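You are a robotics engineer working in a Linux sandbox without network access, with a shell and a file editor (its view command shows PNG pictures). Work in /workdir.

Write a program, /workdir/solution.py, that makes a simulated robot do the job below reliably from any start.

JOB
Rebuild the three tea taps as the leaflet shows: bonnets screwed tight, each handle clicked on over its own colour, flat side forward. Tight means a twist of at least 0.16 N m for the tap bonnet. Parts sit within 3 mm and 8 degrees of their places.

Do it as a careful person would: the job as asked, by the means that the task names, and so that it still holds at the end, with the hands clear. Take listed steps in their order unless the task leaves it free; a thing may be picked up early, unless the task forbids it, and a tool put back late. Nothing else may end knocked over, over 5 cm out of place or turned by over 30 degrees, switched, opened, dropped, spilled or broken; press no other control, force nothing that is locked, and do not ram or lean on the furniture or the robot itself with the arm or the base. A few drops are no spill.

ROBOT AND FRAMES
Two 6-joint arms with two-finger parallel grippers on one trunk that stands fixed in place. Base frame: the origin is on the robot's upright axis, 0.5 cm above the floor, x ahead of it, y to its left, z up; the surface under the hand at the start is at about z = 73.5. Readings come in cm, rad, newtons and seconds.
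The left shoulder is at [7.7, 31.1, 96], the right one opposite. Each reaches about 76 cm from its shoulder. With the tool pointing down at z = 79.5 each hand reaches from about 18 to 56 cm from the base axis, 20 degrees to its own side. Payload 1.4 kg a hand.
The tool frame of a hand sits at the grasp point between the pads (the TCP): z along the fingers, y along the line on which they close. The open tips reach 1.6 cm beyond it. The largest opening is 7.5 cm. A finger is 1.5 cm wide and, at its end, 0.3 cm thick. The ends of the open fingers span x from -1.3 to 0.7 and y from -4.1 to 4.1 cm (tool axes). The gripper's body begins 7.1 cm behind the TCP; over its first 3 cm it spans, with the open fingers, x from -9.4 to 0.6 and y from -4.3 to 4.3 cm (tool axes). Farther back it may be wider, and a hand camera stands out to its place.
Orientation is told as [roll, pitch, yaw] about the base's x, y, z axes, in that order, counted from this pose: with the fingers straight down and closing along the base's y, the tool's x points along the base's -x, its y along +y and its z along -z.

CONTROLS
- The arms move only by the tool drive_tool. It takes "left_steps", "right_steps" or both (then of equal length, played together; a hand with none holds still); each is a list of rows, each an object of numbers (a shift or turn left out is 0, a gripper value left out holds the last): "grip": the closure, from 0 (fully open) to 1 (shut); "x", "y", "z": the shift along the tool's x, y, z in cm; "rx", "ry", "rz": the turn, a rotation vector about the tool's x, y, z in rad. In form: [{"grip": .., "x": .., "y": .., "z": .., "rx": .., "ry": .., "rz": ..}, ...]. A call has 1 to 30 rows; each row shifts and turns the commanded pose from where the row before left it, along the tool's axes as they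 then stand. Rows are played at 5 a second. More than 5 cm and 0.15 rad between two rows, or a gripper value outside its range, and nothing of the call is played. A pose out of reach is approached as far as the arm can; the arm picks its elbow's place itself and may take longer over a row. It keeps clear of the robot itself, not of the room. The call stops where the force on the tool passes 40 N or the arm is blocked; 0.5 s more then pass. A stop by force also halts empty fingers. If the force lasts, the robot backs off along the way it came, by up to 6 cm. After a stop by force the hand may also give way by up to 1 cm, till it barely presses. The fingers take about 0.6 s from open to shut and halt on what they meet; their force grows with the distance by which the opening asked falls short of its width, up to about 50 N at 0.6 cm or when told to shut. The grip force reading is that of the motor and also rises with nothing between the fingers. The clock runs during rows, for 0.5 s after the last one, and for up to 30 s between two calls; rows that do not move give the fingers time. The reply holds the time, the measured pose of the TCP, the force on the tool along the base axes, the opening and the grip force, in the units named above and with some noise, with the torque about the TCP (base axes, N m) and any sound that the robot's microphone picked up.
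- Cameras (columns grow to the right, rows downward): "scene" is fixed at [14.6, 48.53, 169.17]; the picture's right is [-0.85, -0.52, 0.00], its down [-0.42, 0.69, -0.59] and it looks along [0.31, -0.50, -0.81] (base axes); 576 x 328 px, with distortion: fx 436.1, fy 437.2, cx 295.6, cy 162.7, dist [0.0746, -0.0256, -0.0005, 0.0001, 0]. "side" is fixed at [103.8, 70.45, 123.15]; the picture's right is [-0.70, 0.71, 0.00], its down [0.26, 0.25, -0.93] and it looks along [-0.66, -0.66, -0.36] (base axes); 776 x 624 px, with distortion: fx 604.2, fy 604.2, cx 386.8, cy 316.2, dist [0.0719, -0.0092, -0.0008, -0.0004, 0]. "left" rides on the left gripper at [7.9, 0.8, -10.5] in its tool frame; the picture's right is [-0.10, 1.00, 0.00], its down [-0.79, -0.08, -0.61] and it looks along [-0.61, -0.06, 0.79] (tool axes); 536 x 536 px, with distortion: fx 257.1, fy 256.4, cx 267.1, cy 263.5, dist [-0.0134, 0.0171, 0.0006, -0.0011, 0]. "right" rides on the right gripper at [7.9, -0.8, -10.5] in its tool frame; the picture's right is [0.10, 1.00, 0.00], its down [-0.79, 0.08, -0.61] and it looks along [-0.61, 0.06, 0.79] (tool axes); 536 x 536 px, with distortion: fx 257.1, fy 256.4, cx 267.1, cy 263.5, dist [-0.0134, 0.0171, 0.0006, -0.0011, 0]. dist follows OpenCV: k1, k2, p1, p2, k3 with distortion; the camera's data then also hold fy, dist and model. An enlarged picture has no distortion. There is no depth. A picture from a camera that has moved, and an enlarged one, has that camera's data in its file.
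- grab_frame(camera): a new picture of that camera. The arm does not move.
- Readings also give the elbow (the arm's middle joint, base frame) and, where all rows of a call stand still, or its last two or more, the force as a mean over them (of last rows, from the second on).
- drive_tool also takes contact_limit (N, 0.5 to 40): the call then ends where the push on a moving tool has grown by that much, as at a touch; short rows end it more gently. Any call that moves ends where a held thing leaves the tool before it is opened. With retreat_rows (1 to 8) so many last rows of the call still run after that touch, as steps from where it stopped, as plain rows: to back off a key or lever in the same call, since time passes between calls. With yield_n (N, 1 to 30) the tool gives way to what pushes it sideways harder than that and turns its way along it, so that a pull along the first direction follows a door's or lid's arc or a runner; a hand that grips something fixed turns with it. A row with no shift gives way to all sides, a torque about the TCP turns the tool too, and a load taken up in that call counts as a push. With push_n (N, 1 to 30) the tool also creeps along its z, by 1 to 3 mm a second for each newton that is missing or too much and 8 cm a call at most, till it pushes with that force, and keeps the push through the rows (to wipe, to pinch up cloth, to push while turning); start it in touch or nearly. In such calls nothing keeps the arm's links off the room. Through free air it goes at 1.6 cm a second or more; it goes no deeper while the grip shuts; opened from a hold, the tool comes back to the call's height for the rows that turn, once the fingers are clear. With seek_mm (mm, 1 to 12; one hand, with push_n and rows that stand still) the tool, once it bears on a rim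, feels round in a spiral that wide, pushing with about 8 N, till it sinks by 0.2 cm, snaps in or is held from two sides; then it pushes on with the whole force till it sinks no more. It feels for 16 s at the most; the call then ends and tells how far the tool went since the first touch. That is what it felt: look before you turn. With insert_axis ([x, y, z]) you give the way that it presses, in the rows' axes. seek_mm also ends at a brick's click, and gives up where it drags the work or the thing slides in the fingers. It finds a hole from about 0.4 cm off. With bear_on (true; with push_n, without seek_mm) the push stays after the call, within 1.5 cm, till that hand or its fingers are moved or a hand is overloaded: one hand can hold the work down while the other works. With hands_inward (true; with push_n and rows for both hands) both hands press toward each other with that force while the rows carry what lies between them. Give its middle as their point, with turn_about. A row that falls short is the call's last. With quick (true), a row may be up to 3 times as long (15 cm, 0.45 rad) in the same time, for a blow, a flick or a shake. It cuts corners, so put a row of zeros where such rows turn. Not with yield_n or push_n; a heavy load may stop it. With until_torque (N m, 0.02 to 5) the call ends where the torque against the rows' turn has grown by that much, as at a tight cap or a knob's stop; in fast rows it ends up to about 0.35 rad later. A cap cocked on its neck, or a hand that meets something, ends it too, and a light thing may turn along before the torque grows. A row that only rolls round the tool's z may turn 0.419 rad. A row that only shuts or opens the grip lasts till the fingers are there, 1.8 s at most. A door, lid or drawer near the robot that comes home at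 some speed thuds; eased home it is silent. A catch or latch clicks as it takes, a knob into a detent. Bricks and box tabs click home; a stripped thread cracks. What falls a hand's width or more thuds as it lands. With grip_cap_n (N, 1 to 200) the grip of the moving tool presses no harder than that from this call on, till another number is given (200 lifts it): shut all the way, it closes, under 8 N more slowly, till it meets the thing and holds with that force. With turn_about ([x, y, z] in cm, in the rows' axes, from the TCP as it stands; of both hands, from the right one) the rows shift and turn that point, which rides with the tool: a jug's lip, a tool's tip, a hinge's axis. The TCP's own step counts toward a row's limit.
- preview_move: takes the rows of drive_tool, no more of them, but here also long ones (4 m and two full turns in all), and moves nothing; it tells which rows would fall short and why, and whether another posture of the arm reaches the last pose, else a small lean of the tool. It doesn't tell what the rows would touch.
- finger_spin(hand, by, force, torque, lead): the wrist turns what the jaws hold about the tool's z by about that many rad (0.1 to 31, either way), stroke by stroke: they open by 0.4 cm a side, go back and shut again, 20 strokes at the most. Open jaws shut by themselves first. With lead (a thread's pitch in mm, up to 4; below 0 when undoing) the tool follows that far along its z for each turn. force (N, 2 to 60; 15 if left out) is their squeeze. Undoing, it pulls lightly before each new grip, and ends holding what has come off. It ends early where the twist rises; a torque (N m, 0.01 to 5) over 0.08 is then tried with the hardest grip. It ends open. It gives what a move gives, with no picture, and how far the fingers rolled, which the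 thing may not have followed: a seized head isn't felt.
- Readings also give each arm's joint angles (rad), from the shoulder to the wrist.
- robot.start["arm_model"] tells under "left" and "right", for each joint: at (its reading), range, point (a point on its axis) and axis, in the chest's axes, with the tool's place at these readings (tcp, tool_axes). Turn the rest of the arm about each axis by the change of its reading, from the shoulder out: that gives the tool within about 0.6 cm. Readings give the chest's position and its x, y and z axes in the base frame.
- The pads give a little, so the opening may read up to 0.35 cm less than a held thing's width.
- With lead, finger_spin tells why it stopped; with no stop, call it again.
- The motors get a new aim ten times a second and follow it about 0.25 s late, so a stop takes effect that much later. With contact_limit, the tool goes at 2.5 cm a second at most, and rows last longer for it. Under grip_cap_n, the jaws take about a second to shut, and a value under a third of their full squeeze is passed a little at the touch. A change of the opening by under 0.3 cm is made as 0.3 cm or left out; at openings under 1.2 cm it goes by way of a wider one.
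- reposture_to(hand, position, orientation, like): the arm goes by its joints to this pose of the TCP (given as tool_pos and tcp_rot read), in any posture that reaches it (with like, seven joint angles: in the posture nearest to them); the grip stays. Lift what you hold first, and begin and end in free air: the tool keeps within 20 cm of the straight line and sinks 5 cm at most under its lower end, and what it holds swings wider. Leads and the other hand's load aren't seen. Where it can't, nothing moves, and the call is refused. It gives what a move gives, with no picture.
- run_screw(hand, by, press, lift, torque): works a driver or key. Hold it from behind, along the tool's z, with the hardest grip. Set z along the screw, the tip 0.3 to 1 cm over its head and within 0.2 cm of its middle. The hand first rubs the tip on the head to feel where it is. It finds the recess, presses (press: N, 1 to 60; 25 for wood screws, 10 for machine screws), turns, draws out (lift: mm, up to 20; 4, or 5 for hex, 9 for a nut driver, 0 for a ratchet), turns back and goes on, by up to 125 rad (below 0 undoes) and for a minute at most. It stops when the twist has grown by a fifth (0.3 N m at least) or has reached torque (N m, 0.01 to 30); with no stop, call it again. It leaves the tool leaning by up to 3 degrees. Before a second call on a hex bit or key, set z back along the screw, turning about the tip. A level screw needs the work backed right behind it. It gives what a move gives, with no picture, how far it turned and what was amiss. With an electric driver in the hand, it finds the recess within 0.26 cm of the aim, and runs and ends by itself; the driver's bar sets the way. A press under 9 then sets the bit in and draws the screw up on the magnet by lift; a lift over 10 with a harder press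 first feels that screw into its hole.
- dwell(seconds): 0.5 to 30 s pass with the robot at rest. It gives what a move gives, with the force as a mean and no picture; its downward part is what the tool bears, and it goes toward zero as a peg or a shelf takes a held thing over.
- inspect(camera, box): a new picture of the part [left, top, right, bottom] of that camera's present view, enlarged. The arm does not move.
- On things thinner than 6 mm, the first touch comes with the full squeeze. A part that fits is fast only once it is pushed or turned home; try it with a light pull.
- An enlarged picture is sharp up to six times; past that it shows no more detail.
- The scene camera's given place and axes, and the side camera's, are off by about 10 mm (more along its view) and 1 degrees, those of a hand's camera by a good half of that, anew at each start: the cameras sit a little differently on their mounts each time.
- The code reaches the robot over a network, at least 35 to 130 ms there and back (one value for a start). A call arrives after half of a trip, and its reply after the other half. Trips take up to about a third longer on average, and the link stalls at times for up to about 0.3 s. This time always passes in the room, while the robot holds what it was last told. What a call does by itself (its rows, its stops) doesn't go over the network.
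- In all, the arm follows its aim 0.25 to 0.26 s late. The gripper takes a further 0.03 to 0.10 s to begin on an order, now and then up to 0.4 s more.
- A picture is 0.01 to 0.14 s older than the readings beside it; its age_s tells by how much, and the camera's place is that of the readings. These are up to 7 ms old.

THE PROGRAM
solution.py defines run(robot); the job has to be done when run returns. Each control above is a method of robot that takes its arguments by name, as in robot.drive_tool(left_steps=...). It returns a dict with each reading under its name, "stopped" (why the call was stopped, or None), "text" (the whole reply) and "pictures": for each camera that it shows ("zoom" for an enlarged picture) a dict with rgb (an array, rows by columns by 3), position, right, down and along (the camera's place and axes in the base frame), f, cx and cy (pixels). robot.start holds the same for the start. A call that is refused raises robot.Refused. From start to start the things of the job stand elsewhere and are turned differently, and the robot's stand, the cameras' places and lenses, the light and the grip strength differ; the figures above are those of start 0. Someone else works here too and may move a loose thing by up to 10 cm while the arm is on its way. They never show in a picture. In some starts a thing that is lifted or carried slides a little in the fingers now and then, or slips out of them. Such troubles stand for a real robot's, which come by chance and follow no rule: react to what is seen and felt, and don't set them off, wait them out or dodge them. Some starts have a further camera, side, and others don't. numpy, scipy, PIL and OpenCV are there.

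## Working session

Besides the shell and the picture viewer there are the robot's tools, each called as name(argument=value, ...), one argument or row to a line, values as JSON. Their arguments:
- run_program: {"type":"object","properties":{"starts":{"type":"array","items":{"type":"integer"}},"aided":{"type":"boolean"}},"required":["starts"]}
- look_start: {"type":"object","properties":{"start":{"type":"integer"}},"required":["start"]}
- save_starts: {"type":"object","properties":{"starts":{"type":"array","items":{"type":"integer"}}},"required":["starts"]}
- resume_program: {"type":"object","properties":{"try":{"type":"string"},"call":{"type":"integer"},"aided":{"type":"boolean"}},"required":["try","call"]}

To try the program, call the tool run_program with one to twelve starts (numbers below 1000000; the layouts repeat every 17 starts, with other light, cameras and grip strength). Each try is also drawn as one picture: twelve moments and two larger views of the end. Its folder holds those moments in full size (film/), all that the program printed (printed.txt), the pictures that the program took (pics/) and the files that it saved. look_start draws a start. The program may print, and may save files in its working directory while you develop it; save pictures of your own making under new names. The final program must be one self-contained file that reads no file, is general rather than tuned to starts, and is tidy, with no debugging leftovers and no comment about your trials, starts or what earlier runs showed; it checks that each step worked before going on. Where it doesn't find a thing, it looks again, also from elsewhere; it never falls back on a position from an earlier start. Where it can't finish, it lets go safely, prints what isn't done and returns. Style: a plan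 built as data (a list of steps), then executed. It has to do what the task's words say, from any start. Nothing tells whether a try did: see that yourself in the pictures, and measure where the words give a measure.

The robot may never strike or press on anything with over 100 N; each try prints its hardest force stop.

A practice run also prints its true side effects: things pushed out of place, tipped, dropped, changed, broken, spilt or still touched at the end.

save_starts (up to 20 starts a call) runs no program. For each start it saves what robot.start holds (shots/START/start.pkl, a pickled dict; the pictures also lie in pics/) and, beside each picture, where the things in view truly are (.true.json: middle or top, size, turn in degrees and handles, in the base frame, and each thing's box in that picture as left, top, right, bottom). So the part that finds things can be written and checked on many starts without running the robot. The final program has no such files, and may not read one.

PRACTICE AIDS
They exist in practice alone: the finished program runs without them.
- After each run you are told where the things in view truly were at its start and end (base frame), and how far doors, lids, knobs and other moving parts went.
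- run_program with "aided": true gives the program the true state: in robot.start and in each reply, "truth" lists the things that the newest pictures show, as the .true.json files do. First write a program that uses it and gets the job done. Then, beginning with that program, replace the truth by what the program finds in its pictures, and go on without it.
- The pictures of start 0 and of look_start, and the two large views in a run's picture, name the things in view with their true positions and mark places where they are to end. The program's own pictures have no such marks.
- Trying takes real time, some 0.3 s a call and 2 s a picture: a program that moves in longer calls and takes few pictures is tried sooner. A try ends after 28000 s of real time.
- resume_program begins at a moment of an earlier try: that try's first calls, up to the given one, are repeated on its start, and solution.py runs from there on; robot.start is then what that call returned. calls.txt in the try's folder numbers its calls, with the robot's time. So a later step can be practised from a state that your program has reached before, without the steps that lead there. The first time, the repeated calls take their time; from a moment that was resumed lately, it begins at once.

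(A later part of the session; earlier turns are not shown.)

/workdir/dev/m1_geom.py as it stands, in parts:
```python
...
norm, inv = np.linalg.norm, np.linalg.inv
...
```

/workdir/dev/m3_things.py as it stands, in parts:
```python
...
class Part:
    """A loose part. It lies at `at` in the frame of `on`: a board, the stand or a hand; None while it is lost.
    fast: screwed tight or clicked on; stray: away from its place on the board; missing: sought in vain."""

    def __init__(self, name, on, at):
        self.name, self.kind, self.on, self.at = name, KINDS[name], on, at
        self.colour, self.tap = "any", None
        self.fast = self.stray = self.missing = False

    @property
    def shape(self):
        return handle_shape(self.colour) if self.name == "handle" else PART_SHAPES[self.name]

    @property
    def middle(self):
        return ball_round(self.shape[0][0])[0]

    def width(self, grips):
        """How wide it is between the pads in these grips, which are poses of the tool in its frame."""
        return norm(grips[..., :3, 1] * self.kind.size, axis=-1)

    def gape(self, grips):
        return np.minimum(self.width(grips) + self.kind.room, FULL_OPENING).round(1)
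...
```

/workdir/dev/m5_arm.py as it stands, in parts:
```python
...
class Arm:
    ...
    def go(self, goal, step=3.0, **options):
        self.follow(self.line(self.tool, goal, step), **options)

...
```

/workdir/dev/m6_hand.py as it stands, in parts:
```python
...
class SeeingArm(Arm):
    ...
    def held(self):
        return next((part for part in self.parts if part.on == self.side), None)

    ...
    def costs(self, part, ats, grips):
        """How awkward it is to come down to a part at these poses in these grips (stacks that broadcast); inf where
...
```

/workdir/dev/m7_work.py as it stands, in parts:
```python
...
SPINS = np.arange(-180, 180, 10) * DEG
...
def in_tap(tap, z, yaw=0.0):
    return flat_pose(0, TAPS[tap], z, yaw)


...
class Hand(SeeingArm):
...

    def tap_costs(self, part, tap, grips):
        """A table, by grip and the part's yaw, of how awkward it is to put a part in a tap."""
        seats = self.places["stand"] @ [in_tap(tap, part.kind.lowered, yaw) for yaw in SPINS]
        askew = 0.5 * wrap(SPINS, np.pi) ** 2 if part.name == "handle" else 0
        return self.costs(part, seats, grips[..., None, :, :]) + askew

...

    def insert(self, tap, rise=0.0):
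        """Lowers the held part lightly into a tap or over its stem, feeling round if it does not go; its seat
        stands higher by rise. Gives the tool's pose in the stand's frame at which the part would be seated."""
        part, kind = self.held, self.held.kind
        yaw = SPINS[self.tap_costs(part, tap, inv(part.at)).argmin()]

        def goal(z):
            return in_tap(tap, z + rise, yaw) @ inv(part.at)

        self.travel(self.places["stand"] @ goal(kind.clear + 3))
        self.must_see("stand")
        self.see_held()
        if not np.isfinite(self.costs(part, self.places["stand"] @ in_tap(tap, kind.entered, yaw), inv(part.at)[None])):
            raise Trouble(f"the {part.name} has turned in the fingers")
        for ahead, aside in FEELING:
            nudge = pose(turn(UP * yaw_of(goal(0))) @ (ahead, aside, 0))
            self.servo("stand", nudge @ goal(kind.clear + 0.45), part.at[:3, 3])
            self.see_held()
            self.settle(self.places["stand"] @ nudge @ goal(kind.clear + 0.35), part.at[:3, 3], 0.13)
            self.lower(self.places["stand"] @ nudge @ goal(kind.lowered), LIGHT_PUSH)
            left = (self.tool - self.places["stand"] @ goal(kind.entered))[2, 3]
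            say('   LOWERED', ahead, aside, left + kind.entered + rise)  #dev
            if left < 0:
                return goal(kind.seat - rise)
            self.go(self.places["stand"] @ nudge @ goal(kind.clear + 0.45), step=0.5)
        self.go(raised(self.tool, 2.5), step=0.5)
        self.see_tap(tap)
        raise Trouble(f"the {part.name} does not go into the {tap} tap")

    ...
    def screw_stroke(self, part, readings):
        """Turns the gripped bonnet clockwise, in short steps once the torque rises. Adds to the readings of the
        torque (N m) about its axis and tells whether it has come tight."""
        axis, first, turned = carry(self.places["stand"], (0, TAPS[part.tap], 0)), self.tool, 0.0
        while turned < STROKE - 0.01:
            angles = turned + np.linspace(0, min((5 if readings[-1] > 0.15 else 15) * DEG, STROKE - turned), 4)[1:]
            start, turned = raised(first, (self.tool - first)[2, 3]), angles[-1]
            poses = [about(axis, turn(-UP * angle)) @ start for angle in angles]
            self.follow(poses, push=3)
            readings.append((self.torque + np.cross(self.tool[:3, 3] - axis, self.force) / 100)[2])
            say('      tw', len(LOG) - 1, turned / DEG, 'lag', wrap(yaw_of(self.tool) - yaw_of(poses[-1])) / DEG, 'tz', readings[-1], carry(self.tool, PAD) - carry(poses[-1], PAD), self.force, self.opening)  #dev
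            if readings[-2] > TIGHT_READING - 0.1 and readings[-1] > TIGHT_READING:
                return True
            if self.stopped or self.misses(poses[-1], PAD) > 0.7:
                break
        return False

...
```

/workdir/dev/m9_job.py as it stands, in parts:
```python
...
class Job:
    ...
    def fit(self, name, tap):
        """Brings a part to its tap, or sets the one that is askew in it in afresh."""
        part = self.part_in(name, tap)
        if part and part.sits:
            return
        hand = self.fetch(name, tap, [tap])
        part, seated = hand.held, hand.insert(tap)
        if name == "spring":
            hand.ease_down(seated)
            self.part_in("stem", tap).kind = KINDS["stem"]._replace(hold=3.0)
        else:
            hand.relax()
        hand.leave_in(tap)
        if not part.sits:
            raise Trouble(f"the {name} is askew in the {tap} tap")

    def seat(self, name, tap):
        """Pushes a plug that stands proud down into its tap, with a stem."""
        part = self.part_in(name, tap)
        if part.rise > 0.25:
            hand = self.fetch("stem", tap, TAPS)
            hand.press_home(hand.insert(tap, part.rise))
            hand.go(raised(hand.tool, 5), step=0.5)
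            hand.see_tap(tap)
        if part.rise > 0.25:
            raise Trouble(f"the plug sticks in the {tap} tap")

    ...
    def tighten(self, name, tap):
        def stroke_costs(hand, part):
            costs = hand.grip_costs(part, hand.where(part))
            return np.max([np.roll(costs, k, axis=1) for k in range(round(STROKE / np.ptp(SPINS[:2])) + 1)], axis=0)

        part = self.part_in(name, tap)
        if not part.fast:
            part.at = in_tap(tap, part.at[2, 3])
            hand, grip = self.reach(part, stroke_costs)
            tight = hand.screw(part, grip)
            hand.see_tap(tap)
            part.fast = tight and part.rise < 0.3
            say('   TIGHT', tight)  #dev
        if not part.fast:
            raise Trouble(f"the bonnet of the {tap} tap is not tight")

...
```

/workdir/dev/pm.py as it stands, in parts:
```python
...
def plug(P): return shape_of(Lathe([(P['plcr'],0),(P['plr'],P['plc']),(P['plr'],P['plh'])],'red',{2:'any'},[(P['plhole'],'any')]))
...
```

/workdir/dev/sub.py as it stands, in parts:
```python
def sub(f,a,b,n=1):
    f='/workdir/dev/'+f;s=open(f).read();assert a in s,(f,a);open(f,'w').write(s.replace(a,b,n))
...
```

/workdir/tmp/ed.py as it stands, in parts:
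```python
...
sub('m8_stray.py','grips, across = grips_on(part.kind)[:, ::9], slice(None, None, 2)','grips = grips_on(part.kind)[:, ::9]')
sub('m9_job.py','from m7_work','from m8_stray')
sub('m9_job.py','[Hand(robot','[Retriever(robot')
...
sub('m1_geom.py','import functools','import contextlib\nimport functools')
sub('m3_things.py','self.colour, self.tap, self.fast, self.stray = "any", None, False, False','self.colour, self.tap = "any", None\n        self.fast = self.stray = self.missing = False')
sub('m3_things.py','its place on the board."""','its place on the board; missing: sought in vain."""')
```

run_program(
  starts=[111,112,113,114,115,116],
  aided=true,
)

```text
start 111: the program ran to its end; ended at 765 s after 534 calls; force stops 0; side effects: none; picture: runs/021_start111/film.png
truly, at the start (base frame, cm): rubber seat plug middle [39.2, 31.4, 75.6], turned -89.0 degrees; white stem middle [45.2, 31.6, 76.2], turned -89.0 degrees; steel spring middle [51.2, 31.7, 75.6], turned -89.0 degrees; rubber seat plug middle [39.3, 25.9, 75.6], turned -89.0 degrees; white stem middle [45.3, 26.1, 76.2], turned -89.0 degrees; steel spring middle [51.3, 26.2, 75.6], turned -89.0 degrees; rubber seat plug middle [39.5, 20.4, 75.6], turned -89.0 degrees; white stem middle [45.5, 20.6, 76.2], turned -89.0 degrees; steel spring middle [51.4, 20.7, 75.6], turned -89.0 degrees; tap bonnet middle [53.0, -23.0, 75.7], turned -96.0 degrees; red tap handle middle [61.8, -29.5, 77.4], turned -96.0 degrees; tap bonnet middle [52.4, -28.5, 75.7], turned -96.0 degrees; yellow tap handle middle [61.3, -35.0, 77.4], turned -96.0 degrees; tap bonnet middle [51.8, -34.0, 75.7], turned -96.0 degrees; green tap handle middle [62.4, -24.0, 77.4], turned -96.0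 degrees; kitchen roll middle [57.8, 49.1, 84.9], turned -88.0 degrees
truly, at the end (base frame, cm): rubber seat plug middle [49.9, 8.2, 83.6], turned -124.0 degrees; white stem middle [45.2, 31.5, 76.2], turned -89.0 degrees; steel spring middle [51.2, 31.7, 75.6], turned -89.0 degrees; rubber seat plug middle [50.3, -1.3, 83.6], turned -99.0 degrees; white stem middle [45.3, 26.0, 76.2], turned -89.0 degrees; steel spring middle [51.3, 26.2, 75.6], turned -89.0 degrees; rubber seat plug middle [50.6, -10.8, 81.4], turned -114.0 degrees; white stem middle [50.6, -10.8, 84.0], turned -121.0 degrees; steel spring middle [50.6, -10.8, 83.7], turned -118.0 degrees; tap bonnet middle [50.6, -10.8, 83.7], turned -99.0 degrees; red tap handle middle [61.8, -29.5, 77.4], turned -96.0 degrees; tap bonnet middle [52.3, -28.5, 75.7], turned -96.0 degrees; yellow tap handle middle [61.2, -35.0, 77.4], turned -96.0 degrees; tap bonnet middle [51.8, -34.0, 75.7], turned -96.0 degrees; green tap handle middle [50.6, -10.8, 88.4], turned -88.0 degrees; blue drain board middle [45.3, 26.0, 74.0], turned -89.0 degrees
Giving up on a step: no hand can take the stem
Giving up on a step: no hand can take the stem
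Not done: seat red plug
Not done: seat yellow plug
Not done: fit yellow stem
Not done: fit red stem
Not done: fit yellow spring
Not done: fit red spring
Not done: fit red bonnet
Not done: tighten red bonnet
Not done: fit yellow bonnet
Not done: tighten yellow bonnet
Not done: fit red handle
Not done: click red handle
Not done: fit yellow handle
Not done: click yellow handle

start 112: the program ran to its end; ended at 400 s after 259 calls; force stops 0; side effects: none; picture: runs/021_start112/film.png
truly, at the start (base frame, cm): rubber seat plug middle [52.2, 29.7, 76.0], turned -102.0 degrees; white stem middle [58.0, 28.5, 76.6], turned -102.0 degrees; steel spring middle [63.9, 27.3, 76.0], turned -102.0 degrees; rubber seat plug middle [51.1, 24.3, 76.0], turned -102.0 degrees; white stem middle [56.9, 23.1, 76.6], turned -102.0 degrees; steel spring middle [62.8, 21.9, 76.0], turned -102.0 degrees; rubber seat plug middle [50.0, 18.9, 76.0], turned -102.0 degrees; white stem middle [55.8, 17.7, 76.6], turned -102.0 degrees; steel spring middle [61.7, 16.6, 76.0], turned -102.0 degrees; tap bonnet middle [42.5, -26.3, 76.1], turned -115.0 degrees; red tap handle middle [48.7, -35.4, 77.8], turned -115.0 degrees; tap bonnet middle [40.1, -31.3, 76.1], turned -115.0 degrees; yellow tap handle middle [46.4, -40.3, 77.8], turned -115.0 degrees; tap bonnet middle [37.8, -36.3, 76.1], turned -115.0 degrees; green tap handle middle [51.1, -30.4, 77.8], turned -115.0 degrees; blue peg board middle [44.6, -33.5, 74.7], turned -115.0 degrees
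truly, at the end (base frame, cm): rubber seat plug middle [50.6, -13.2, 84.1], turned -153.0 degrees; white stem middle [58.0, 28.5, 76.6], turned -102.0 degrees; steel spring middle [63.9, 27.3, 76.0], turned -102.0 degrees; rubber seat plug middle [51.0, -3.7, 84.0], turned -132.0 degrees; white stem middle [56.9, 23.1, 76.6], turned -102.0 degrees; steel spring middle [62.8, 21.9, 76.0], turned -102.0 degrees; rubber seat plug middle [51.3, 5.9, 84.0], turned -123.0 degrees; white stem middle [55.8, 17.7, 76.6], turned -102.0 degrees; steel spring middle [61.7, 16.6, 76.0], turned -102.0 degrees; tap bonnet middle [42.5, -26.3, 76.1], turned -115.0 degrees; red tap handle middle [48.7, -35.4, 77.8], turned -115.0 degrees; tap bonnet middle [40.1, -31.3, 76.1], turned -115.0 degrees; yellow tap handle middle [46.4, -40.3, 77.8], turned -115.0 degrees; tap bonnet middle [37.8, -36.3, 76.1], turned -115.0 degrees; green tap handle middle [51.1, -30.4, 77.8], turned -115.0 degrees; blue peg board middle [44.6, -33.5, 74.7], turned -115.0 degrees
Giving up on a step: no hand can take the stem
Giving up on a step: no hand can take the stem
Giving up on a step: no hand can take the stem
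Not done: seat red plug
Not done: seat yellow plug
Not done: seat green plug
Not done: fit green stem
Not done: fit yellow stem
Not done: fit red stem
Not done: fit green spring
Not done: fit yellow spring
Not done: fit red spring
Not done: fit red bonnet
Not done: tighten red bonnet
Not done: fit yellow bonnet
Not done: tighten yellow bonnet
Not done: fit green bonnet
Not done: tighten green bonnet
Not done: fit red handle
Not done: click red handle
Not done: fit yellow handle
Not done: click yellow handle
Not done: fit green handle
Not done: click green handle

start 113: the program ran to its end; ended at 738 s after 580 calls; force stops 0; side effects: none; picture: runs/021_start113/film.png
truly, at the start (base frame, cm): rubber seat plug middle [54.9, 26.5, 76.9], turned -97.0 degrees; white stem middle [60.9, 25.8, 77.6], turned -97.0 degrees; steel spring middle [66.9, 25.1, 76.9], turned -97.0 degrees; rubber seat plug middle [54.3, 21.0, 76.9], turned -97.0 degrees; white stem middle [60.3, 20.3, 77.6], turned -97.0 degrees; steel spring middle [66.2, 19.6, 76.9], turned -97.0 degrees; rubber seat plug middle [53.7, 15.6, 76.9], turned -97.0 degrees; white stem middle [59.6, 14.9, 77.6], turned -97.0 degrees; steel spring middle [65.6, 14.2, 76.9], turned -97.0 degrees; tap bonnet middle [41.5, -29.1, 77.0], turned -113.0 degrees; red tap handle middle [48.1, -37.9, 78.7], turned -113.0 degrees; tap bonnet middle [39.4, -34.2, 77.0], turned -113.0 degrees; yellow tap handle middle [46.0, -42.9, 78.7], turned -113.0 degrees; tap bonnet middle [37.2, -39.2, 77.0], turned -113.0 degrees; green tap handle middle [50.3, -32.8, 78.7], turned -113.0 degrees; blue peg board middle [44.0, -36.1, 75.6], turned -113.0 degrees
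truly, at the end (base frame, cm): rubber seat plug middle [49.6, -15.7, 85.0], turned -144.0 degrees; white stem middle [51.0, 3.3, 85.4], turned -123.0 degrees; steel spring middle [51.1, 3.2, 85.3], turned -125.0 degrees; rubber seat plug middle [50.3, -6.2, 85.0], turned -123.0 degrees; white stem middle [60.2, 20.3, 77.6], turned -97.0 degrees; steel spring middle [66.2, 19.6, 76.9], turned -97.0 degrees; rubber seat plug middle [51.0, 3.3, 82.7], turned -89.0 degrees; white stem middle [59.6, 14.9, 77.6], turned -97.0 degrees; steel spring middle [65.6, 14.2, 76.9], turned -97.0 degrees; tap bonnet middle [51.0, 3.3, 85.1], turned -92.0 degrees; red tap handle middle [51.0, 3.3, 89.8], turned -94.0 degrees; tap bonnet middle [39.4, -34.1, 77.0], turned -113.0 degrees; yellow tap handle middle [45.9, -42.9, 78.7], turned -113.0 degrees; tap bonnet middle [37.2, -39.2, 77.0], turned -113.0 degrees; green tap handle middle [50.3, -32.8, 78.7], turned -113.0 degrees; blue peg board middle [44.0, -36.1, 75.6], turned -113.0 degrees
Giving up on a step: no hand can take the stem
Giving up on a step: no hand can take the stem
Not done: seat yellow plug
Not done: seat green plug
Not done: fit green stem
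Not done: fit yellow stem
Not done: fit green spring
Not done: fit yellow spring
Not done: fit yellow bonnet
Not done: tighten yellow bonnet
Not done: fit green bonnet
Not done: tighten green bonnet
Not done: fit yellow handle
Not done: click yellow handle
Not done: fit green handle
Not done: click green handle

start 114: the program ran to its end; ended at 431 s after 283 calls; force stops 0; side effects: none; picture: runs/021_start114/film.png
truly, at the start (base frame, cm): rubber seat plug middle [53.2, 30.0, 76.0], turned -73.0 degrees; white stem middle [58.9, 31.8, 76.6], turned -73.0 degrees; steel spring middle [64.7, 33.6, 76.0], turned -73.0 degrees; rubber seat plug middle [54.9, 24.8, 76.0], turned -73.0 degrees; white stem middle [60.6, 26.6, 76.6], turned -73.0 degrees; steel spring middle [66.3, 28.4, 76.0], turned -73.0 degrees; rubber seat plug middle [56.5, 19.5, 76.0], turned -73.0 degrees; white stem middle [62.2, 21.3, 76.6], turned -73.0 degrees; steel spring middle [68.0, 23.1, 76.0], turned -73.0 degrees; tap bonnet middle [37.6, -25.7, 76.1], turned -89.0 degrees; red tap handle middle [47.2, -31.1, 77.8], turned -89.0 degrees; tap bonnet middle [37.7, -31.2, 76.1], turned -89.0 degrees; yellow tap handle middle [47.2, -36.6, 77.8], turned -89.0 degrees; tap bonnet middle [37.7, -36.7, 76.1], turned -89.0 degrees; green tap handle middle [47.1, -25.6, 77.8], turned -89.0 degrees; blue peg board middle [42.7, -31.1, 74.7], turned -89.0 degrees
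truly, at the end (base frame, cm): rubber seat plug middle [50.5, -2.8, 84.0], turned -117.0 degrees; white stem middle [58.9, 31.8, 76.6], turned -73.0 degrees; steel spring middle [64.7, 33.6, 76.0], turned -73.0 degrees; rubber seat plug middle [50.7, -12.2, 84.0], turned -110.0 degrees; white stem middle [60.6, 26.6, 76.6], turned -73.0 degrees; steel spring middle [66.3, 28.4, 76.0], turned -73.0 degrees; rubber seat plug middle [50.3, 6.7, 84.0], turned -90.0 degrees; white stem middle [62.2, 21.3, 76.6], turned -73.0 degrees; steel spring middle [68.0, 23.1, 76.0], turned -73.0 degrees; tap bonnet middle [37.6, -25.7, 76.1], turned -89.0 degrees; red tap handle middle [47.2, -31.1, 77.8], turned -89.0 degrees; tap bonnet middle [37.7, -31.2, 76.1], turned -89.0 degrees; yellow tap handle middle [47.2, -36.6, 77.8], turned -89.0 degrees; tap bonnet middle [37.7, -36.7, 76.1], turned -89.0 degrees; green tap handle middle [47.1, -25.6, 77.8], turned -89.0 degrees; blue peg board middle [42.7, -31.1, 74.7], turned -89.0 degrees
Giving up on a step: no hand can take the stem
Giving up on a step: no hand can take the stem
Giving up on a step: no hand can take the stem
Not done: seat red plug
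Not done: seat yellow plug
Not done: seat green plug
Not done: fit green stem
Not done: fit yellow stem
Not done: fit red stem
Not done: fit green spring
Not done: fit yellow spring
Not done: fit red spring
Not done: fit red bonnet
Not done: tighten red bonnet
Not done: fit yellow bonnet
Not done: tighten yellow bonnet
Not done: fit green bonnet
Not done: tighten green bonnet
Not done: fit red handle
Not done: click red handle
Not done: fit yellow handle
Not done: click yellow handle
Not done: fit green handle
Not done: click green handle

start 115: the program ran to its end; ended at 1052 s after 912 calls; force stops 0; side effects: none; picture: runs/021_start115/film.png
truly, at the start (base frame, cm): rubber seat plug middle [47.9, 24.7, 75.7], turned -61.0 degrees; white stem middle [53.2, 27.6, 76.3], turned -61.0 degrees; steel spring middle [58.4, 30.6, 75.7], turned -61.0 degrees; rubber seat plug middle [50.6, 19.9, 75.7], turned -61.0 degrees; white stem middle [55.8, 22.8, 76.3], turned -61.0 degrees; steel spring middle [61.1, 25.8, 75.7], turned -61.0 degrees; rubber seat plug middle [53.3, 15.1, 75.7], turned -61.0 degrees; white stem middle [58.5, 18.0, 76.3], turned -61.0 degrees; steel spring middle [63.8, 21.0, 75.7], turned -61.0 degrees; tap bonnet middle [52.0, -22.4, 75.8], turned -89.0 degrees; red tap handle middle [61.7, -27.7, 77.5], turned -89.0 degrees; tap bonnet middle [52.2, -27.9, 75.8], turned -89.0 degrees; yellow tap handle middle [61.8, -33.2, 77.5], turned -89.0 degrees; tap bonnet middle [52.3, -33.4, 75.8], turned -89.0 degrees; green tap handle middle [61.5, -22.2, 77.5], turned -89.0 degrees; kitchen roll middle [62.3, 45.3, 85.0], turned -91.0 degrees
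truly, at the end (base frame, cm): rubber seat plug middle [52.1, 5.0, 83.7], turned -81.0 degrees; white stem middle [51.9, -4.5, 84.1], turned -105.0 degrees; steel spring middle [51.8, -14.0, 83.8], turned -88.0 degrees; rubber seat plug middle [51.9, -4.4, 81.5], turned -83.0 degrees; steel spring middle [52.0, -4.5, 83.8], turned -101.0 degrees; rubber seat plug middle [51.7, -14.0, 81.5], turned -91.0 degrees; white stem middle [58.5, 18.0, 76.3], turned -61.0 degrees; steel spring middle [63.8, 20.9, 75.7], turned -61.0 degrees; tap bonnet middle [52.0, -22.4, 75.8], turned -89.0 degrees; red tap handle middle [61.7, -27.7, 77.5], turned -89.0 degrees; tap bonnet middle [51.8, -14.0, 83.8], turned -85.0 degrees; yellow tap handle middle [51.9, -4.5, 88.6], turned -92.0 degrees; tap bonnet middle [51.9, -4.5, 83.8], turned -21.0 degrees; green tap handle middle [51.8, -14.0, 88.6], turned -91.0 degrees; kitchen roll middle [62.3, 45.3, 85.0], turned -91.0 degrees; blue peg board middle [57.2, -27.8, 74.4], turned -89.0 degrees
Giving up on a step: no hand can take the stem
Not done: seat red plug
Not done: fit red stem
Not done: fit red spring
Not done: fit red bonnet
Not done: tighten red bonnet
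Not done: fit red handle
Not done: click red handle

start 116: the program ran to its end; ended at 418 s after 255 calls; force stops 0; side effects: none; picture: runs/021_start116/film.png
truly, at the start (base frame, cm): rubber seat plug middle [40.7, 32.8, 76.8], turned -47.0 degrees; white stem middle [45.1, 36.9, 77.5], turned -47.0 degrees; steel spring middle [49.5, 41.0, 76.8], turned -47.0 degrees; rubber seat plug middle [44.4, 28.8, 76.8], turned -47.0 degrees; white stem middle [48.8, 32.9, 77.5], turned -47.0 degrees; steel spring middle [53.2, 36.9, 76.8], turned -47.0 degrees; rubber seat plug middle [48.2, 24.7, 76.8], turned -47.0 degrees; white stem middle [52.6, 28.8, 77.5], turned -47.0 degrees; steel spring middle [57.0, 32.9, 76.8], turned -47.0 degrees; tap bonnet middle [50.2, -17.7, 76.9], turned -100.0 degrees; red tap handle middle [58.7, -24.7, 78.6], turned -100.0 degrees; tap bonnet middle [49.3, -23.1, 76.9], turned -100.0 degrees; yellow tap handle middle [57.8, -30.1, 78.6], turned -100.0 degrees; tap bonnet middle [48.4, -28.5, 76.9], turned -100.0 degrees; green tap handle middle [59.6, -19.3, 78.6], turned -100.0 degrees; kitchen roll middle [55.6, 54.0, 86.1], turned -84.0 degrees
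truly, at the end (base frame, cm): rubber seat plug middle [50.5, 12.7, 84.9], turned -74.0 degrees; white stem middle [45.1, 36.9, 77.5], turned -47.0 degrees; steel spring middle [49.5, 41.0, 76.8], turned -47.0 degrees; rubber seat plug middle [51.5, 3.2, 84.9], turned -74.0 degrees; white stem middle [48.8, 32.9, 77.5], turned -47.0 degrees; steel spring middle [53.2, 36.9, 76.8], turned -47.0 degrees; rubber seat plug middle [52.5, -6.2, 84.9], turned -73.0 degrees; white stem middle [52.6, 28.8, 77.5], turned -47.0 degrees; steel spring middle [57.0, 32.9, 76.8], turned -47.0 degrees; tap bonnet middle [50.2, -17.7, 76.9], turned -100.0 degrees; red tap handle middle [58.7, -24.7, 78.6], turned -100.0 degrees; tap bonnet middle [49.3, -23.1, 76.9], turned -100.0 degrees; yellow tap handle middle [57.8, -30.1, 78.6], turned -100.0 degrees; tap bonnet middle [48.4, -28.5, 76.9], turned -100.0 degrees; green tap handle middle [59.6, -19.3, 78.6], turned -100.0 degrees; blue drain board middle [48.8, 32.9, 75.2], turned -47.0 degrees
Giving up on a step: no hand can take the stem
Giving up on a step: no hand can take the stem
Giving up on a step: no hand can take the stem
Not done: seat red plug
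Not done: seat yellow plug
Not done: seat green plug
Not done: fit green stem
Not done: fit yellow stem
Not done: fit red stem
Not done: fit green spring
Not done: fit yellow spring
Not done: fit red spring
Not done: fit red bonnet
Not done: tighten red bonnet
Not done: fit yellow bonnet
Not done: tighten yellow bonnet
Not done: fit green bonnet
Not done: tighten green bonnet
Not done: fit red handle
Not done: click red handle
Not done: fit yellow handle
Not done: click yellow handle
Not done: fit green handle
Not done: click green handle
```

```bash
cd /workdir && cat dev/sub.py && grep -h TROUBLE runs/021*/out.txt | grep -v "no hand can take" ; python3 dev/brief.py '021_start115' | grep -v "no hand" | cut -c1-420; tail -qn1 runs/021*/out.txt
```

```text
def sub(f,a,b,n=1):
    f='/workdir/dev/'+f;s=open(f).read();assert a in s,(f,a);open(f,'w').write(s.replace(a,b,n))
def cut(f,a,b,new):
    p='/workdir/dev/'+f;s=open(p).read();i=s.index(a);j=s.index(b,i) if b else len(s);open(p,'w').write(s[:i]+new+s[j:])
TROUBLE 276 the spring has turned in the fingers
TROUBLE 57 the plug slipped out of the fingers
== 021_start115
0 survey None None:
10 fit plug green: EASIEST left 2 48 -50 .65 e.65 e.67 e.65 LOWERED 0 0 8.66 e.59 NOW [-.04 -.03 6.97] 0 0
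53 fit plug yellow: EASIEST left 1 33 -50 .38 e.69 e.49 e.48 LOWERED 0 0 8.72 e.63 NOW [-.07 .01 7.06] 4 9
92 fit plug red: EASIEST left 0 23 -40 .20 e.63 e.48 e.52 LOWERED 0 0 9.06 e.58 NOW [-.01 -.02 9.19] 0 9
173 seat plug yellow:
173 seat plug green:
173 fit stem green: EASIEST left 4 48 -40 .51 e.76 e.71 e.71 LOWERED 0 0 8.82 e.84 NOW [-.08 .17 9.01] 0 -9
215 fit stem yellow: EASIEST left 3 33 -30 .29 e.82 e.70 e.74 LOWERED 0 0 8.95 e.84 NOW [-.05 .11 9.05] 0 -10
249 fit spring green: EASIEST left 6 48 -30 .49 e.48 e.55 e.57 LOWERED 0 0 9.88 e.50 e.76 NOW [-.08 .1 9.03] 0 -9 e.44 NOW [.02 .09 9.32] 3 -23
309 fit spring yellow: EASIEST left 7 33 -30 .30 e.56 e.56 e.55 LOWERED 0 0 9.85 e.41 e.77 NOW [-.11 .12 9.05] 0 -10 e.51 NOW [-.02 .09 9.32] 2 -15
362 fit bonnet yellow: EASIEST right 11 23 -40 .28 e.47 e.46 e.44 LOWERED 0 0 9.36 e.46 NOW [-.03 -.02 9.43] 0 69
414 tighten bonnet yellow: EASIEST right 11 33 70 .27 e.53 |9.40: 8 12 8 8 6 10 e.51 |9.29: 7 8 4 5 5 6 e.53 |9.25: 6 6 5 10 8 7 e.55 |9.18: 9 7 9 8 5 5 e.54 |9.01: 10 8 7 6 5 5 e.51 |9.00: 7 8 9 11 13 13 e.54 |8.92: 7 8 6 4 6 4 e.55 |8.76: 6 5 6 3 13 27 e.54 |8.79: 8 57 59 e.46 NOW [-.03 -.03 8.83] 0 0 TIGHT
573 fit bonnet green: EASIEST right 10 23 30 .15 e.53 e.51 e.49 LOWERED 0 0 9.36 e.49 NOW [-.02 .02 9.39] 0 -9
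620 tighten bonnet green: EASIEST right 10 18 60 .15 e.52 |9.32: 8 6 5 6 9 12 e.51 |9.22: 7 6 5 6 7 9 e.52 |9.20: 7 9 6 8 6 4 e.50 |9.08: 5 6 6 -1 9 9 e.49 |8.97: 6 3 7 7 8 8 e.47 |8.90: 4 6 8 6 8 7 e.48 |8.90: 4 4 8 4 5 3 e.46 |8.79: 9 8 6 7 13 32 e.49 |8.65: 30 31 27 43 e.43 NOW [.01 .06 8.74] 0 0 TIGHT
773 fit handle yellow: EASIEST right 14 33 0 .26 e.61 e.60 e.60 LOWERED 0 0 11.91 e.61 NOW [.01 -.01 11.88] 0 7
808 click handle yellow: EASIEST right 14 33 0 .36 e.62 e.56 askew 8.61 .35 [.06 -. 11.92] e.56 askew 1.41 1.12 [.1 .01 11.91] p6 p8 p10 p12 p14 !! snap p16 p3 e.62 NOW [.1 .01 11.74] 0 0
837 fit handle green: EASIEST right 12 28 0 .12 e.60 e.52 e.51 LOWERED 0 0 11.82 e.61 NOW [.09 .07 11.84] 0 9
871 click handle green: EASIEST right 12 28 0 .13 e.59 e.54 askew 9.40 .65 [.09 -9.45 11.88] e.50 askew .16 .34 [.13 -9.52 11.88] p6 p8 p10 p12 p14 !! snap p16 p3 e.62 NOW [.08 -. 11.62] 0 0 END calls 912 cpu 193.33
END calls 534 cpu 204.30
END calls 259 cpu 158.57
END calls 580 cpu 169.15
END calls 283 cpu 162.28
END calls 912 cpu 193.33
END calls 255 cpu 169.00
```

```bash
cd /workdir && grep -l "slipped" runs/021*/out.txt; grep -l "has turned" runs/021*/out.txt; f=$(grep -l "slipped" runs/021*/out.txt); awk '/TROUBLE 57/{p=1} p{print} /STEP 4/{exit}' $f | grep -v "look\|lower\|servo" | cut -c1-220 | head -50
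```

```text
runs/021_start114/out.txt
runs/021_start113/out.txt
TROUBLE 57 the plug slipped out of the fingers
STEP 2 call 58 fit plug yellow attempt 1
   SEARCH plug [ 3.86 32.7   4.05]
   examine 68 plug stand 0.18 158 moved [-0.8  -0.11  2.56] [  4.06 -29.73 -14.42] alt 23 TRUE [50.7, -12.2, 84.0] tilt 2 yaw -110.0 d [-1.   9.8  0.7]
   SCAN 73 0.81 0 [ 0.1 -0.  -0.4]
   examine 74 plug drain board 0.81 131 moved [-0.03 -0.    0.06] [-0.09  0.25 -0.  ] alt 0 TRUE [53.1, 30.1, 76.0] tilt 0 yaw -70.0 d [ 0.  -0.  -0.3]
   EASIEST left 0 33 -180 0.35
   examine 79 plug drain board 0.63 292 moved [-0.03 -0.04  0.02] [ 0.34  0.26 -0.  ] alt 0 TRUE [53.1, 30.1, 76.0] tilt 0 yaw -70.0 d [ 0.2 -0.1 -0.5]
   closed 83 2.02 [ 0.07 -0.06  0.07]
   examine 87 plug left 0.50 229 moved [-0.05  0.06  0.1 ] [ 0.13 -0.24  0.42] alt 0 TRUE [50.3, -2.8, 87.5] tilt 1 yaw -115.0 d [ 0.3  0.1 -0.1]
   examine 90 plug left 0.46 230 moved [-0.    0.01  0.  ] [ 0.03 -0.04  0.86] alt 0 TRUE [50.5, -2.8, 84.8] tilt 0 yaw -116.0 d [ 0.2  0.1 -0. ]
   LOWERED 0 0 9.15
   examine 102 plug stand 0.67 208 moved [ 0.01 -0.04 -0.09] [0.03 0.   0.  ] alt 0 TRUE [50.5, -2.8, 84.0] tilt 0 yaw -117.0 d [ 0.1 -0.  -0.1]
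   NOW [-0.02 -0.01  9.16] 0 129
STEP 3 call 103 fit plug red attempt 0
   EASIEST left 2 23 -30 0.20
   examine 107 plug drain board 0.58 263 moved [-0.08 -0.01  0.  ] [-0.01 -0.01 -0.  ] alt 0 TRUE [56.5, 19.5, 76.0] tilt 0 yaw -73.0 d [ 0.2  0.  -0.3]
   closed 118 2.05 [ 0.12  0.06 -0.07]
   examine 122 plug left 0.49 217 moved [ 0.01 -0.02 -0.01] [ 0.1  -0.09  0.1 ] alt 0 TRUE [50.1, 6.5, 87.4] tilt 0 yaw -90.0 d [ 0.2  0.1 -0.1]
   examine 128 plug left 0.59 217 moved [-0.  0.  0.] [0.05 0.02 0.09] alt 0 TRUE [50.3, 6.7, 85.1] tilt 0 yaw -90.0 d [ 0.2  0.1 -0.1]
   LOWERED 0 0 9.13
   examine 143 plug stand 0.63 213 moved [ 0.   -0.01 -0.01] [ 0.04 -0.05  0.  ] alt 0 TRUE [50.3, 6.7, 84.0] tilt 0 yaw -90.0 d [ 0.2  0.  -0.1]
   NOW [ 0.02 -0.06  9.22] 0 0
STEP 4 call 144 seat plug red attempt 0
```

```bash
cd /workdir && cat > tmp/e.py <<'E'
import sys;sys.path.insert(0,'/workdir/dev')
from sub import *
f='m7_work.py'
sub(f,'''    def tap_costs(self, part, tap, grips):
        """A table, by grip and the part's yaw, of how awkward it is to put a part in a tap."""
        seats = self.places["stand"] @ [in_tap(tap, part.kind.lowered, yaw) for yaw in SPINS]
''','''    def rise_under(self, part, tap):
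        """How far a stem's seat is raised by a plug that stands proud in the tap."""
        return sum(plug.rise for plug in self.parts if (part.name, plug.name, plug.tap) == ("stem", "plug", tap) and plug.proud)

    def tap_costs(self, part, tap, grips):
        """A table, by grip and the part's yaw, of how awkward it is to put a part in a tap."""
        height = part.kind.lowered + self.rise_under(part, tap) + 0.3 * (part is self.held)
        seats = self.places["stand"] @ [in_tap(tap, height, yaw) for yaw in SPINS]
''')
sub(f,'''    def insert(self, tap, rise=0.0):
        """Lowers the held part lightly into a tap or over its stem, feeling round if it does not go; its seat
        stands higher by rise. Gives the tool's pose in the stand's frame at which the part would be seated."""
        part, kind = self.held, self.held.kind
''','''    def insert(self, tap):
        """Lowers the held part lightly into a tap or over its stem, feeling round if it does not go.
        Gives the tool's pose in the stand's frame at which the part would be seated."""
        part, kind, rise = self.held, self.held.kind, self.rise_under(self.held, tap)
''')
sub(f,'''        if not np.isfinite(self.costs(part, self.places["stand"] @ in_tap(tap, kind.entered, yaw), inv(part.at)[None])):
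''','''        if np.isinf(self.costs(part, self.places["stand"] @ in_tap(tap, kind.entered + rise, yaw), inv(part.at)[None])):
''')
sub(f,"(5 if readings[-1] > 0.15 else 15)","(5 if max(readings[-3:]) > 0.15 else 15)")
sub('m3_things.py','''    @property
    def sits(self):''','''    @property
    def proud(self):
        return self.rise > 0.28

    @property
    def sits(self):''')
f='m9_job.py'
sub(f,"part.rise > 0.25","part.proud",2)
sub(f,"hand.insert(tap, part.rise)","hand.insert(tap)")
sub(f,"tight and part.rise < 0.3","tight and not part.proud")
E
python3 tmp/e.py && python3 dev/build.py dev && python3 dev/brief.py '021_start113' '+fit spring red' | cut -c1-700
```

```text
== 021_start113
227 fit spring red: EASIEST left 6 38 0 .24 e.55 e.50 e.51 LOWERED 0 0 10.26 e.47 TROUBLE 276 the spring has turned in the fingers
277 fit spring red #1: e.53 e.53 LOWERED 0 0 10.24 e.46 e.68 NOW [-.01 .03 9.01] 0 -30 e.48 NOW [-.03 .09 9.31] 0 -38
```

run_program(
  starts=[111,112,113,114,115,116],
  aided=true,
)

```text
start 111: the program ran to its end; ended at 1538 s after 1336 calls; force stops 0; side effects: none; picture: runs/022_start111/film.png
truly, at the start (base frame, cm): rubber seat plug middle [39.2, 31.4, 75.6], turned -89.0 degrees; white stem middle [45.2, 31.6, 76.2], turned -89.0 degrees; steel spring middle [51.2, 31.7, 75.6], turned -89.0 degrees; rubber seat plug middle [39.3, 25.9, 75.6], turned -89.0 degrees; white stem middle [45.3, 26.1, 76.2], turned -89.0 degrees; steel spring middle [51.3, 26.2, 75.6], turned -89.0 degrees; rubber seat plug middle [39.5, 20.4, 75.6], turned -89.0 degrees; white stem middle [45.5, 20.6, 76.2], turned -89.0 degrees; steel spring middle [51.4, 20.7, 75.6], turned -89.0 degrees; tap bonnet middle [53.0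, -23.0, 75.7], turned -96.0 degrees; red tap handle middle [61.8, -29.5, 77.4], turned -96.0 degrees; tap bonnet middle [52.4, -28.5, 75.7], turned -96.0 degrees; yellow tap handle middle [61.3, -35.0, 77.4], turned -96.0 degrees; tap bonnet middle [51.8, -34.0, 75.7], turned -96.0 degrees; green tap handle middle [62.4, -24.0, 77.4], turned -96.0 degrees; kitchen roll middle [57.8, 49.1, 84.9], turned -88.0 degrees
truly, at the end (base frame, cm): rubber seat plug middle [49.9, 8.2, 81.4], turned -119.0 degrees; white stem middle [49.9, 8.2, 84.0], turned -121.0 degrees; steel spring middle [50.3, -1.4, 83.7], turned -127.0 degrees; rubber seat plug middle [50.3, -1.3, 81.4], turned -99.0 degrees; white stem middle [50.2, -1.3, 84.0], turned -117.0 degrees; steel spring middle [50.5, -10.7, 83.7], turned -127.0 degrees; rubber seat plug middle [50.6, -10.8, 81.4], turned -119.0 degrees; white stem middle [50.6, -10.7, 84.0], turned -89.0 degrees; steel spring middle [49.8, 8.2, 83.7], turned -103.0 degrees; tap bonnet middle [50.6, -10.8, 83.7], turned -67.0 degrees; red tap handle middle [49.9, 8.2, 88.4], turned -88.0 degrees; tap bonnet middle [49.9, 8.2, 83.7], turned -40.0 degrees; yellow tap handle middle [50.3, -1.3, 88.4], turned -88.0 degrees; tap bonnet middle [50.3, -1.3, 83.7], turned -45.0 degrees; green tap handle middle [50.6, -10.8, 88.4], turned -88.0 degrees; blue drain board middle [45.3, 26.1, 74.0], turned -89.0 degrees

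start 112: the program ran to its end; ended at 1523 s after 1345 calls; force stops 0; side effects: none; picture: runs/022_start112/film.png
truly, at the start (base frame, cm): rubber seat plug middle [52.2, 29.7, 76.0], turned -102.0 degrees; white stem middle [58.0, 28.5, 76.6], turned -102.0 degrees; steel spring middle [63.9, 27.3, 76.0], turned -102.0 degrees; rubber seat plug middle [51.1, 24.3, 76.0], turned -102.0 degrees; white stem middle [56.9, 23.1, 76.6], turned -102.0 degrees; steel spring middle [62.8, 21.9, 76.0], turned -102.0 degrees; rubber seat plug middle [50.0, 18.9, 76.0], turned -102.0 degrees; white stem middle [55.8, 17.7, 76.6], turned -102.0 degrees; steel spring middle [61.7, 16.6, 76.0], turned -102.0 degrees; tap bonnet middle [42.5, -26.3, 76.1], turned -115.0 degrees; red tap handle middle [48.7, -35.4, 77.8], turned -115.0 degrees; tap bonnet middle [40.1, -31.3, 76.1], turned -115.0 degrees; yellow tap handle middle [46.4, -40.3, 77.8], turned -115.0 degrees; tap bonnet middle [37.8, -36.3, 76.1], turned -115.0 degrees; green tap handle middle [51.1, -30.4, 77.8], turned -115.0 degrees; blue peg board middle [44.6, -33.5, 74.7], turned -115.0 degrees
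truly, at the end (base frame, cm): rubber seat plug middle [50.5, -13.1, 81.8], turned -154.0 degrees; white stem middle [32.0, 20.0, 74.5], turned -89.0 degrees; steel spring middle [50.6, -13.1, 84.1], turned -123.0 degrees; rubber seat plug middle [50.9, -3.7, 81.8], turned -135.0 degrees; white stem middle [50.5, -13.1, 84.4], turned -134.0 degrees; rubber seat plug middle [51.3, 5.9, 81.8], turned -122.0 degrees; white stem middle [51.3, 5.9, 84.4], turned -123.0 degrees; steel spring middle [61.6, 16.6, 76.0], turned -102.0 degrees; tap bonnet middle [51.3, 5.9, 84.1], turned -112.0 degrees; red tap handle middle [51.3, 5.9, 88.9], turned -91.0 degrees; tap bonnet middle [50.5, -13.1, 84.1], turned -110.0 degrees; yellow tap handle middle [46.4, -40.3, 77.8], turned -115.0 degrees; tap bonnet middle [37.8, -36.3, 76.1], turned -115.0 degrees; green tap handle middle [50.5, -13.1, 88.9], turned -93.0 degrees; blue peg board middle [44.6, -33.5, 74.7], turned -115.0 degrees; kitchen roll middle [62.6, 45.9, 85.3], turned -93.0 degrees
Giving up on a step: the plug sticks in the yellow tap
Not done: seat yellow plug
Not done: fit yellow stem
Not done: fit yellow spring
Not done: fit yellow bonnet
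Not done: tighten yellow bonnet
Not done: fit yellow handle
Not done: click yellow handle

start 113: the program ran to its end; ended at 1628 s after 1453 calls; force stops 1, the hardest at 40 N; side effects: none; picture: runs/022_start113/film.png
truly, at the start (base frame, cm): rubber seat plug middle [54.9, 26.5, 76.9], turned -97.0 degrees; white stem middle [60.9, 25.8, 77.6], turned -97.0 degrees; steel spring middle [66.9, 25.1, 76.9], turned -97.0 degrees; rubber seat plug middle [54.3, 21.0, 76.9], turned -97.0 degrees; white stem middle [60.3, 20.3, 77.6], turned -97.0 degrees; steel spring middle [66.2, 19.6, 76.9], turned -97.0 degrees; rubber seat plug middle [53.7, 15.6, 76.9], turned -97.0 degrees; white stem middle [59.6, 14.9, 77.6], turned -97.0 degrees; steel spring middle [65.6, 14.2, 76.9], turned -97.0 degrees; tap bonnet middle [41.5, -29.1, 77.0], turned -113.0 degrees; red tap handle middle [48.1, -37.9, 78.7], turned -113.0 degrees; tap bonnet middle [39.4, -34.2, 77.0], turned -113.0 degrees; yellow tap handle middle [46.0, -42.9, 78.7], turned -113.0 degrees; tap bonnet middle [37.2, -39.2, 77.0], turned -113.0 degrees; green tap handle middle [50.3, -32.8, 78.7], turned -113.0 degrees; blue peg board middle [44.0, -36.1, 75.6], turned -113.0 degrees
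truly, at the end (base frame, cm): rubber seat plug middle [49.6, -15.7, 82.7], turned -142.0 degrees; white stem middle [49.6, -15.7, 85.4], turned -139.0 degrees; steel spring middle [49.6, -15.7, 85.0], turned -142.0 degrees; rubber seat plug middle [50.3, -6.2, 82.7], turned -124.0 degrees; white stem middle [50.3, -6.2, 85.4], turned -134.0 degrees; steel spring middle [50.3, -6.2, 85.0], turned -129.0 degrees; rubber seat plug middle [51.0, 3.3, 82.7], turned -114.0 degrees; white stem middle [51.0, 3.3, 85.4], turned -117.0 degrees; steel spring middle [51.0, 3.2, 85.0], turned -120.0 degrees; tap bonnet middle [51.0, 3.3, 85.1], turned -101.0 degrees; red tap handle middle [51.0, 3.3, 89.8], turned -94.0 degrees; tap bonnet middle [50.3, -6.2, 85.1], turned -94.0 degrees; yellow tap handle middle [50.3, -6.2, 89.8], turned -94.0 degrees; tap bonnet middle [49.6, -15.7, 85.1], turned 15.0 degrees; green tap handle middle [49.6, -15.7, 89.8], turned -94.0 degrees; blue peg board middle [43.9, -36.1, 75.6], turned -113.0 degrees

start 114: the program ran to its end; ended at 1391 s after 1295 calls; force stops 0; side effects: none; picture: runs/022_start114/film.png
truly, at the start (base frame, cm): rubber seat plug middle [53.2, 30.0, 76.0], turned -73.0 degrees; white stem middle [58.9, 31.8, 76.6], turned -73.0 degrees; steel spring middle [64.7, 33.6, 76.0], turned -73.0 degrees; rubber seat plug middle [54.9, 24.8, 76.0], turned -73.0 degrees; white stem middle [60.6, 26.6, 76.6], turned -73.0 degrees; steel spring middle [66.3, 28.4, 76.0], turned -73.0 degrees; rubber seat plug middle [56.5, 19.5, 76.0], turned -73.0 degrees; white stem middle [62.2, 21.3, 76.6], turned -73.0 degrees; steel spring middle [68.0, 23.1, 76.0], turned -73.0 degrees; tap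 bonnet middle [37.6, -25.7, 76.1], turned -89.0 degrees; red tap handle middle [47.2, -31.1, 77.8], turned -89.0 degrees; tap bonnet middle [37.7, -31.2, 76.1], turned -89.0 degrees; yellow tap handle middle [47.2, -36.6, 77.8], turned -89.0 degrees; tap bonnet middle [37.7, -36.7, 76.1], turned -89.0 degrees; green tap handle middle [47.1, -25.6, 77.8], turned -89.0 degrees; blue peg board middle [42.7, -31.1, 74.7], turned -89.0 degrees
truly, at the end (base frame, cm): rubber seat plug middle [50.5, -2.7, 81.8], turned -118.0 degrees; white stem middle [50.5, -2.7, 84.4], turned -135.0 degrees; steel spring middle [50.4, -2.7, 84.1], turned -129.0 degrees; rubber seat plug middle [50.7, -12.2, 81.8], turned -109.0 degrees; white stem middle [50.7, -12.2, 84.4], turned -129.0 degrees; steel spring middle [50.8, -12.2, 84.1], turned -119.0 degrees; rubber seat plug middle [50.2, 6.8, 81.8], turned -90.0 degrees; white stem middle [50.2, 6.8, 84.4], turned -102.0 degrees; steel spring middle [50.2, 6.7, 84.1], turned -111.0 degrees; tap bonnet middle [50.3, 6.8, 84.1], turned -114.0 degrees; red tap handle middle [50.3, 6.8, 88.8], turned -88.0 degrees; tap bonnet middle [50.5, -2.7, 84.1], turned -100.0 degrees; yellow tap handle middle [50.5, -2.7, 88.8], turned -89.0 degrees; tap bonnet middle [50.7, -12.2, 84.1], turned -69.0 degrees; green tap handle middle [50.7, -12.2, 88.8], turned -88.0 degrees; blue peg board middle [42.6, -31.1, 74.7], turned -89.0 degrees

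start 115: the program ran to its end; ended at 1642 s after 1541 calls; force stops 0; side effects: none; picture: runs/022_start115/film.png
truly, at the start (base frame, cm): rubber seat plug middle [47.9, 24.7, 75.7], turned -61.0 degrees; white stem middle [53.2, 27.6, 76.3], turned -61.0 degrees; steel spring middle [58.4, 30.6, 75.7], turned -61.0 degrees; rubber seat plug middle [50.6, 19.9, 75.7], turned -61.0 degrees; white stem middle [55.8, 22.8, 76.3], turned -61.0 degrees; steel spring middle [61.1, 25.8, 75.7], turned -61.0 degrees; rubber seat plug middle [53.3, 15.1, 75.7], turned -61.0 degrees; white stem middle [58.5, 18.0, 76.3], turned -61.0 degrees; steel spring middle [63.8, 21.0, 75.7], turned -61.0 degrees; tap bonnet middle [52.0, -22.4, 75.8], turned -89.0 degrees; red tap handle middle [61.7, -27.7, 77.5], turned -89.0 degrees; tap bonnet middle [52.2, -27.9, 75.8], turned -89.0 degrees; yellow tap handle middle [61.8, -33.2, 77.5], turned -89.0 degrees; tap bonnet middle [52.3, -33.4, 75.8], turned -89.0 degrees; green tap handle middle [61.5, -22.2, 77.5], turned -89.0 degrees; kitchen roll middle [62.3, 45.3, 85.0], turned -91.0 degrees
truly, at the end (base frame, cm): rubber seat plug middle [52.1, 5.0, 81.6], turned -86.0 degrees; white stem middle [51.9, -4.5, 84.1], turned -101.0 degrees; steel spring middle [51.7, -14.0, 83.8], turned -111.0 degrees; rubber seat plug middle [51.9, -4.5, 81.5], turned -81.0 degrees; steel spring middle [52.0, -4.5, 83.8], turned -88.0 degrees; rubber seat plug middle [51.8, -14.0, 81.5], turned -91.0 degrees; white stem middle [52.1, 5.0, 84.2], turned -93.0 degrees; tap bonnet middle [51.8, -14.0, 83.8], turned -69.0 degrees; red tap handle middle [52.1, 5.0, 88.6], turned -90.0 degrees; tap bonnet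 middle [52.1, 5.0, 83.8], turned -51.0 degrees; yellow tap handle middle [51.9, -4.5, 88.6], turned -91.0 degrees; tap bonnet middle [51.9, -4.5, 83.8], turned -49.0 degrees; green tap handle middle [51.8, -14.0, 88.6], turned -91.0 degrees; kitchen roll middle [62.3, 45.3, 85.0], turned -91.0 degrees; blue peg board middle [57.1, -27.8, 74.4], turned -89.0 degrees; blue drain board middle [55.8, 22.8, 74.1], turned -61.0 degrees

start 116: the program ran to its end; ended at 1540 s after 1323 calls; force stops 0; side effects: none; picture: runs/022_start116/film.png
truly, at the start (base frame, cm): rubber seat plug middle [40.7, 32.8, 76.8], turned -47.0 degrees; white stem middle [45.1, 36.9, 77.5], turned -47.0 degrees; steel spring middle [49.5, 41.0, 76.8], turned -47.0 degrees; rubber seat plug middle [44.4, 28.8, 76.8], turned -47.0 degrees; white stem middle [48.8, 32.9, 77.5], turned -47.0 degrees; steel spring middle [53.2, 36.9, 76.8], turned -47.0 degrees; rubber seat plug middle [48.2, 24.7, 76.8], turned -47.0 degrees; white stem middle [52.6, 28.8, 77.5], turned -47.0 degrees; steel spring middle [57.0, 32.9, 76.8], turned -47.0 degrees; tap bonnet middle [50.2, -17.7, 76.9], turned -100.0 degrees; red tap handle middle [58.7, -24.7, 78.6], turned -100.0 degrees; tap bonnet middle [49.3, -23.1, 76.9], turned -100.0 degrees; yellow tap handle middle [57.8, -30.1, 78.6], turned -100.0 degrees; tap bonnet middle [48.4, -28.5, 76.9], turned -100.0 degrees; green tap handle middle [59.6, -19.3, 78.6], turned -100.0 degrees; kitchen roll middle [55.6, 54.0, 86.1], turned -84.0 degrees
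truly, at the end (base frame, cm): rubber seat plug middle [50.5, 12.7, 82.7], turned -74.0 degrees; white stem middle [50.4, 12.7, 85.3], turned -88.0 degrees; steel spring middle [50.5, 12.7, 85.0], turned -87.0 degrees; rubber seat plug middle [51.5, 3.3, 82.7], turned -73.0 degrees; white stem middle [51.4, 3.3, 85.3], turned -97.0 degrees; steel spring middle [51.5, 3.2, 85.0], turned -93.0 degrees; rubber seat plug middle [52.5, -6.2, 82.7], turned -73.0 degrees; white stem middle [52.5, -6.1, 85.3], turned -91.0 degrees; steel spring middle [52.5, -6.1, 85.0], turned -93.0 degrees; tap bonnet middle [50.5, 12.7, 85.0], turned -113.0 degrees; red tap handle middle [50.5, 12.7, 89.7], turned -84.0 degrees; tap bonnet middle [52.5, -6.2, 85.0], turned -77.0 degrees; yellow tap handle middle [51.5, 3.3, 89.7], turned -85.0 degrees; tap bonnet middle [51.5, 3.3, 85.0], turned -80.0 degrees; green tap handle middle [52.5, -6.2, 89.7], turned -84.0 degrees; blue drain board middle [48.8, 32.9, 75.2], turned -47.0 degrees
```

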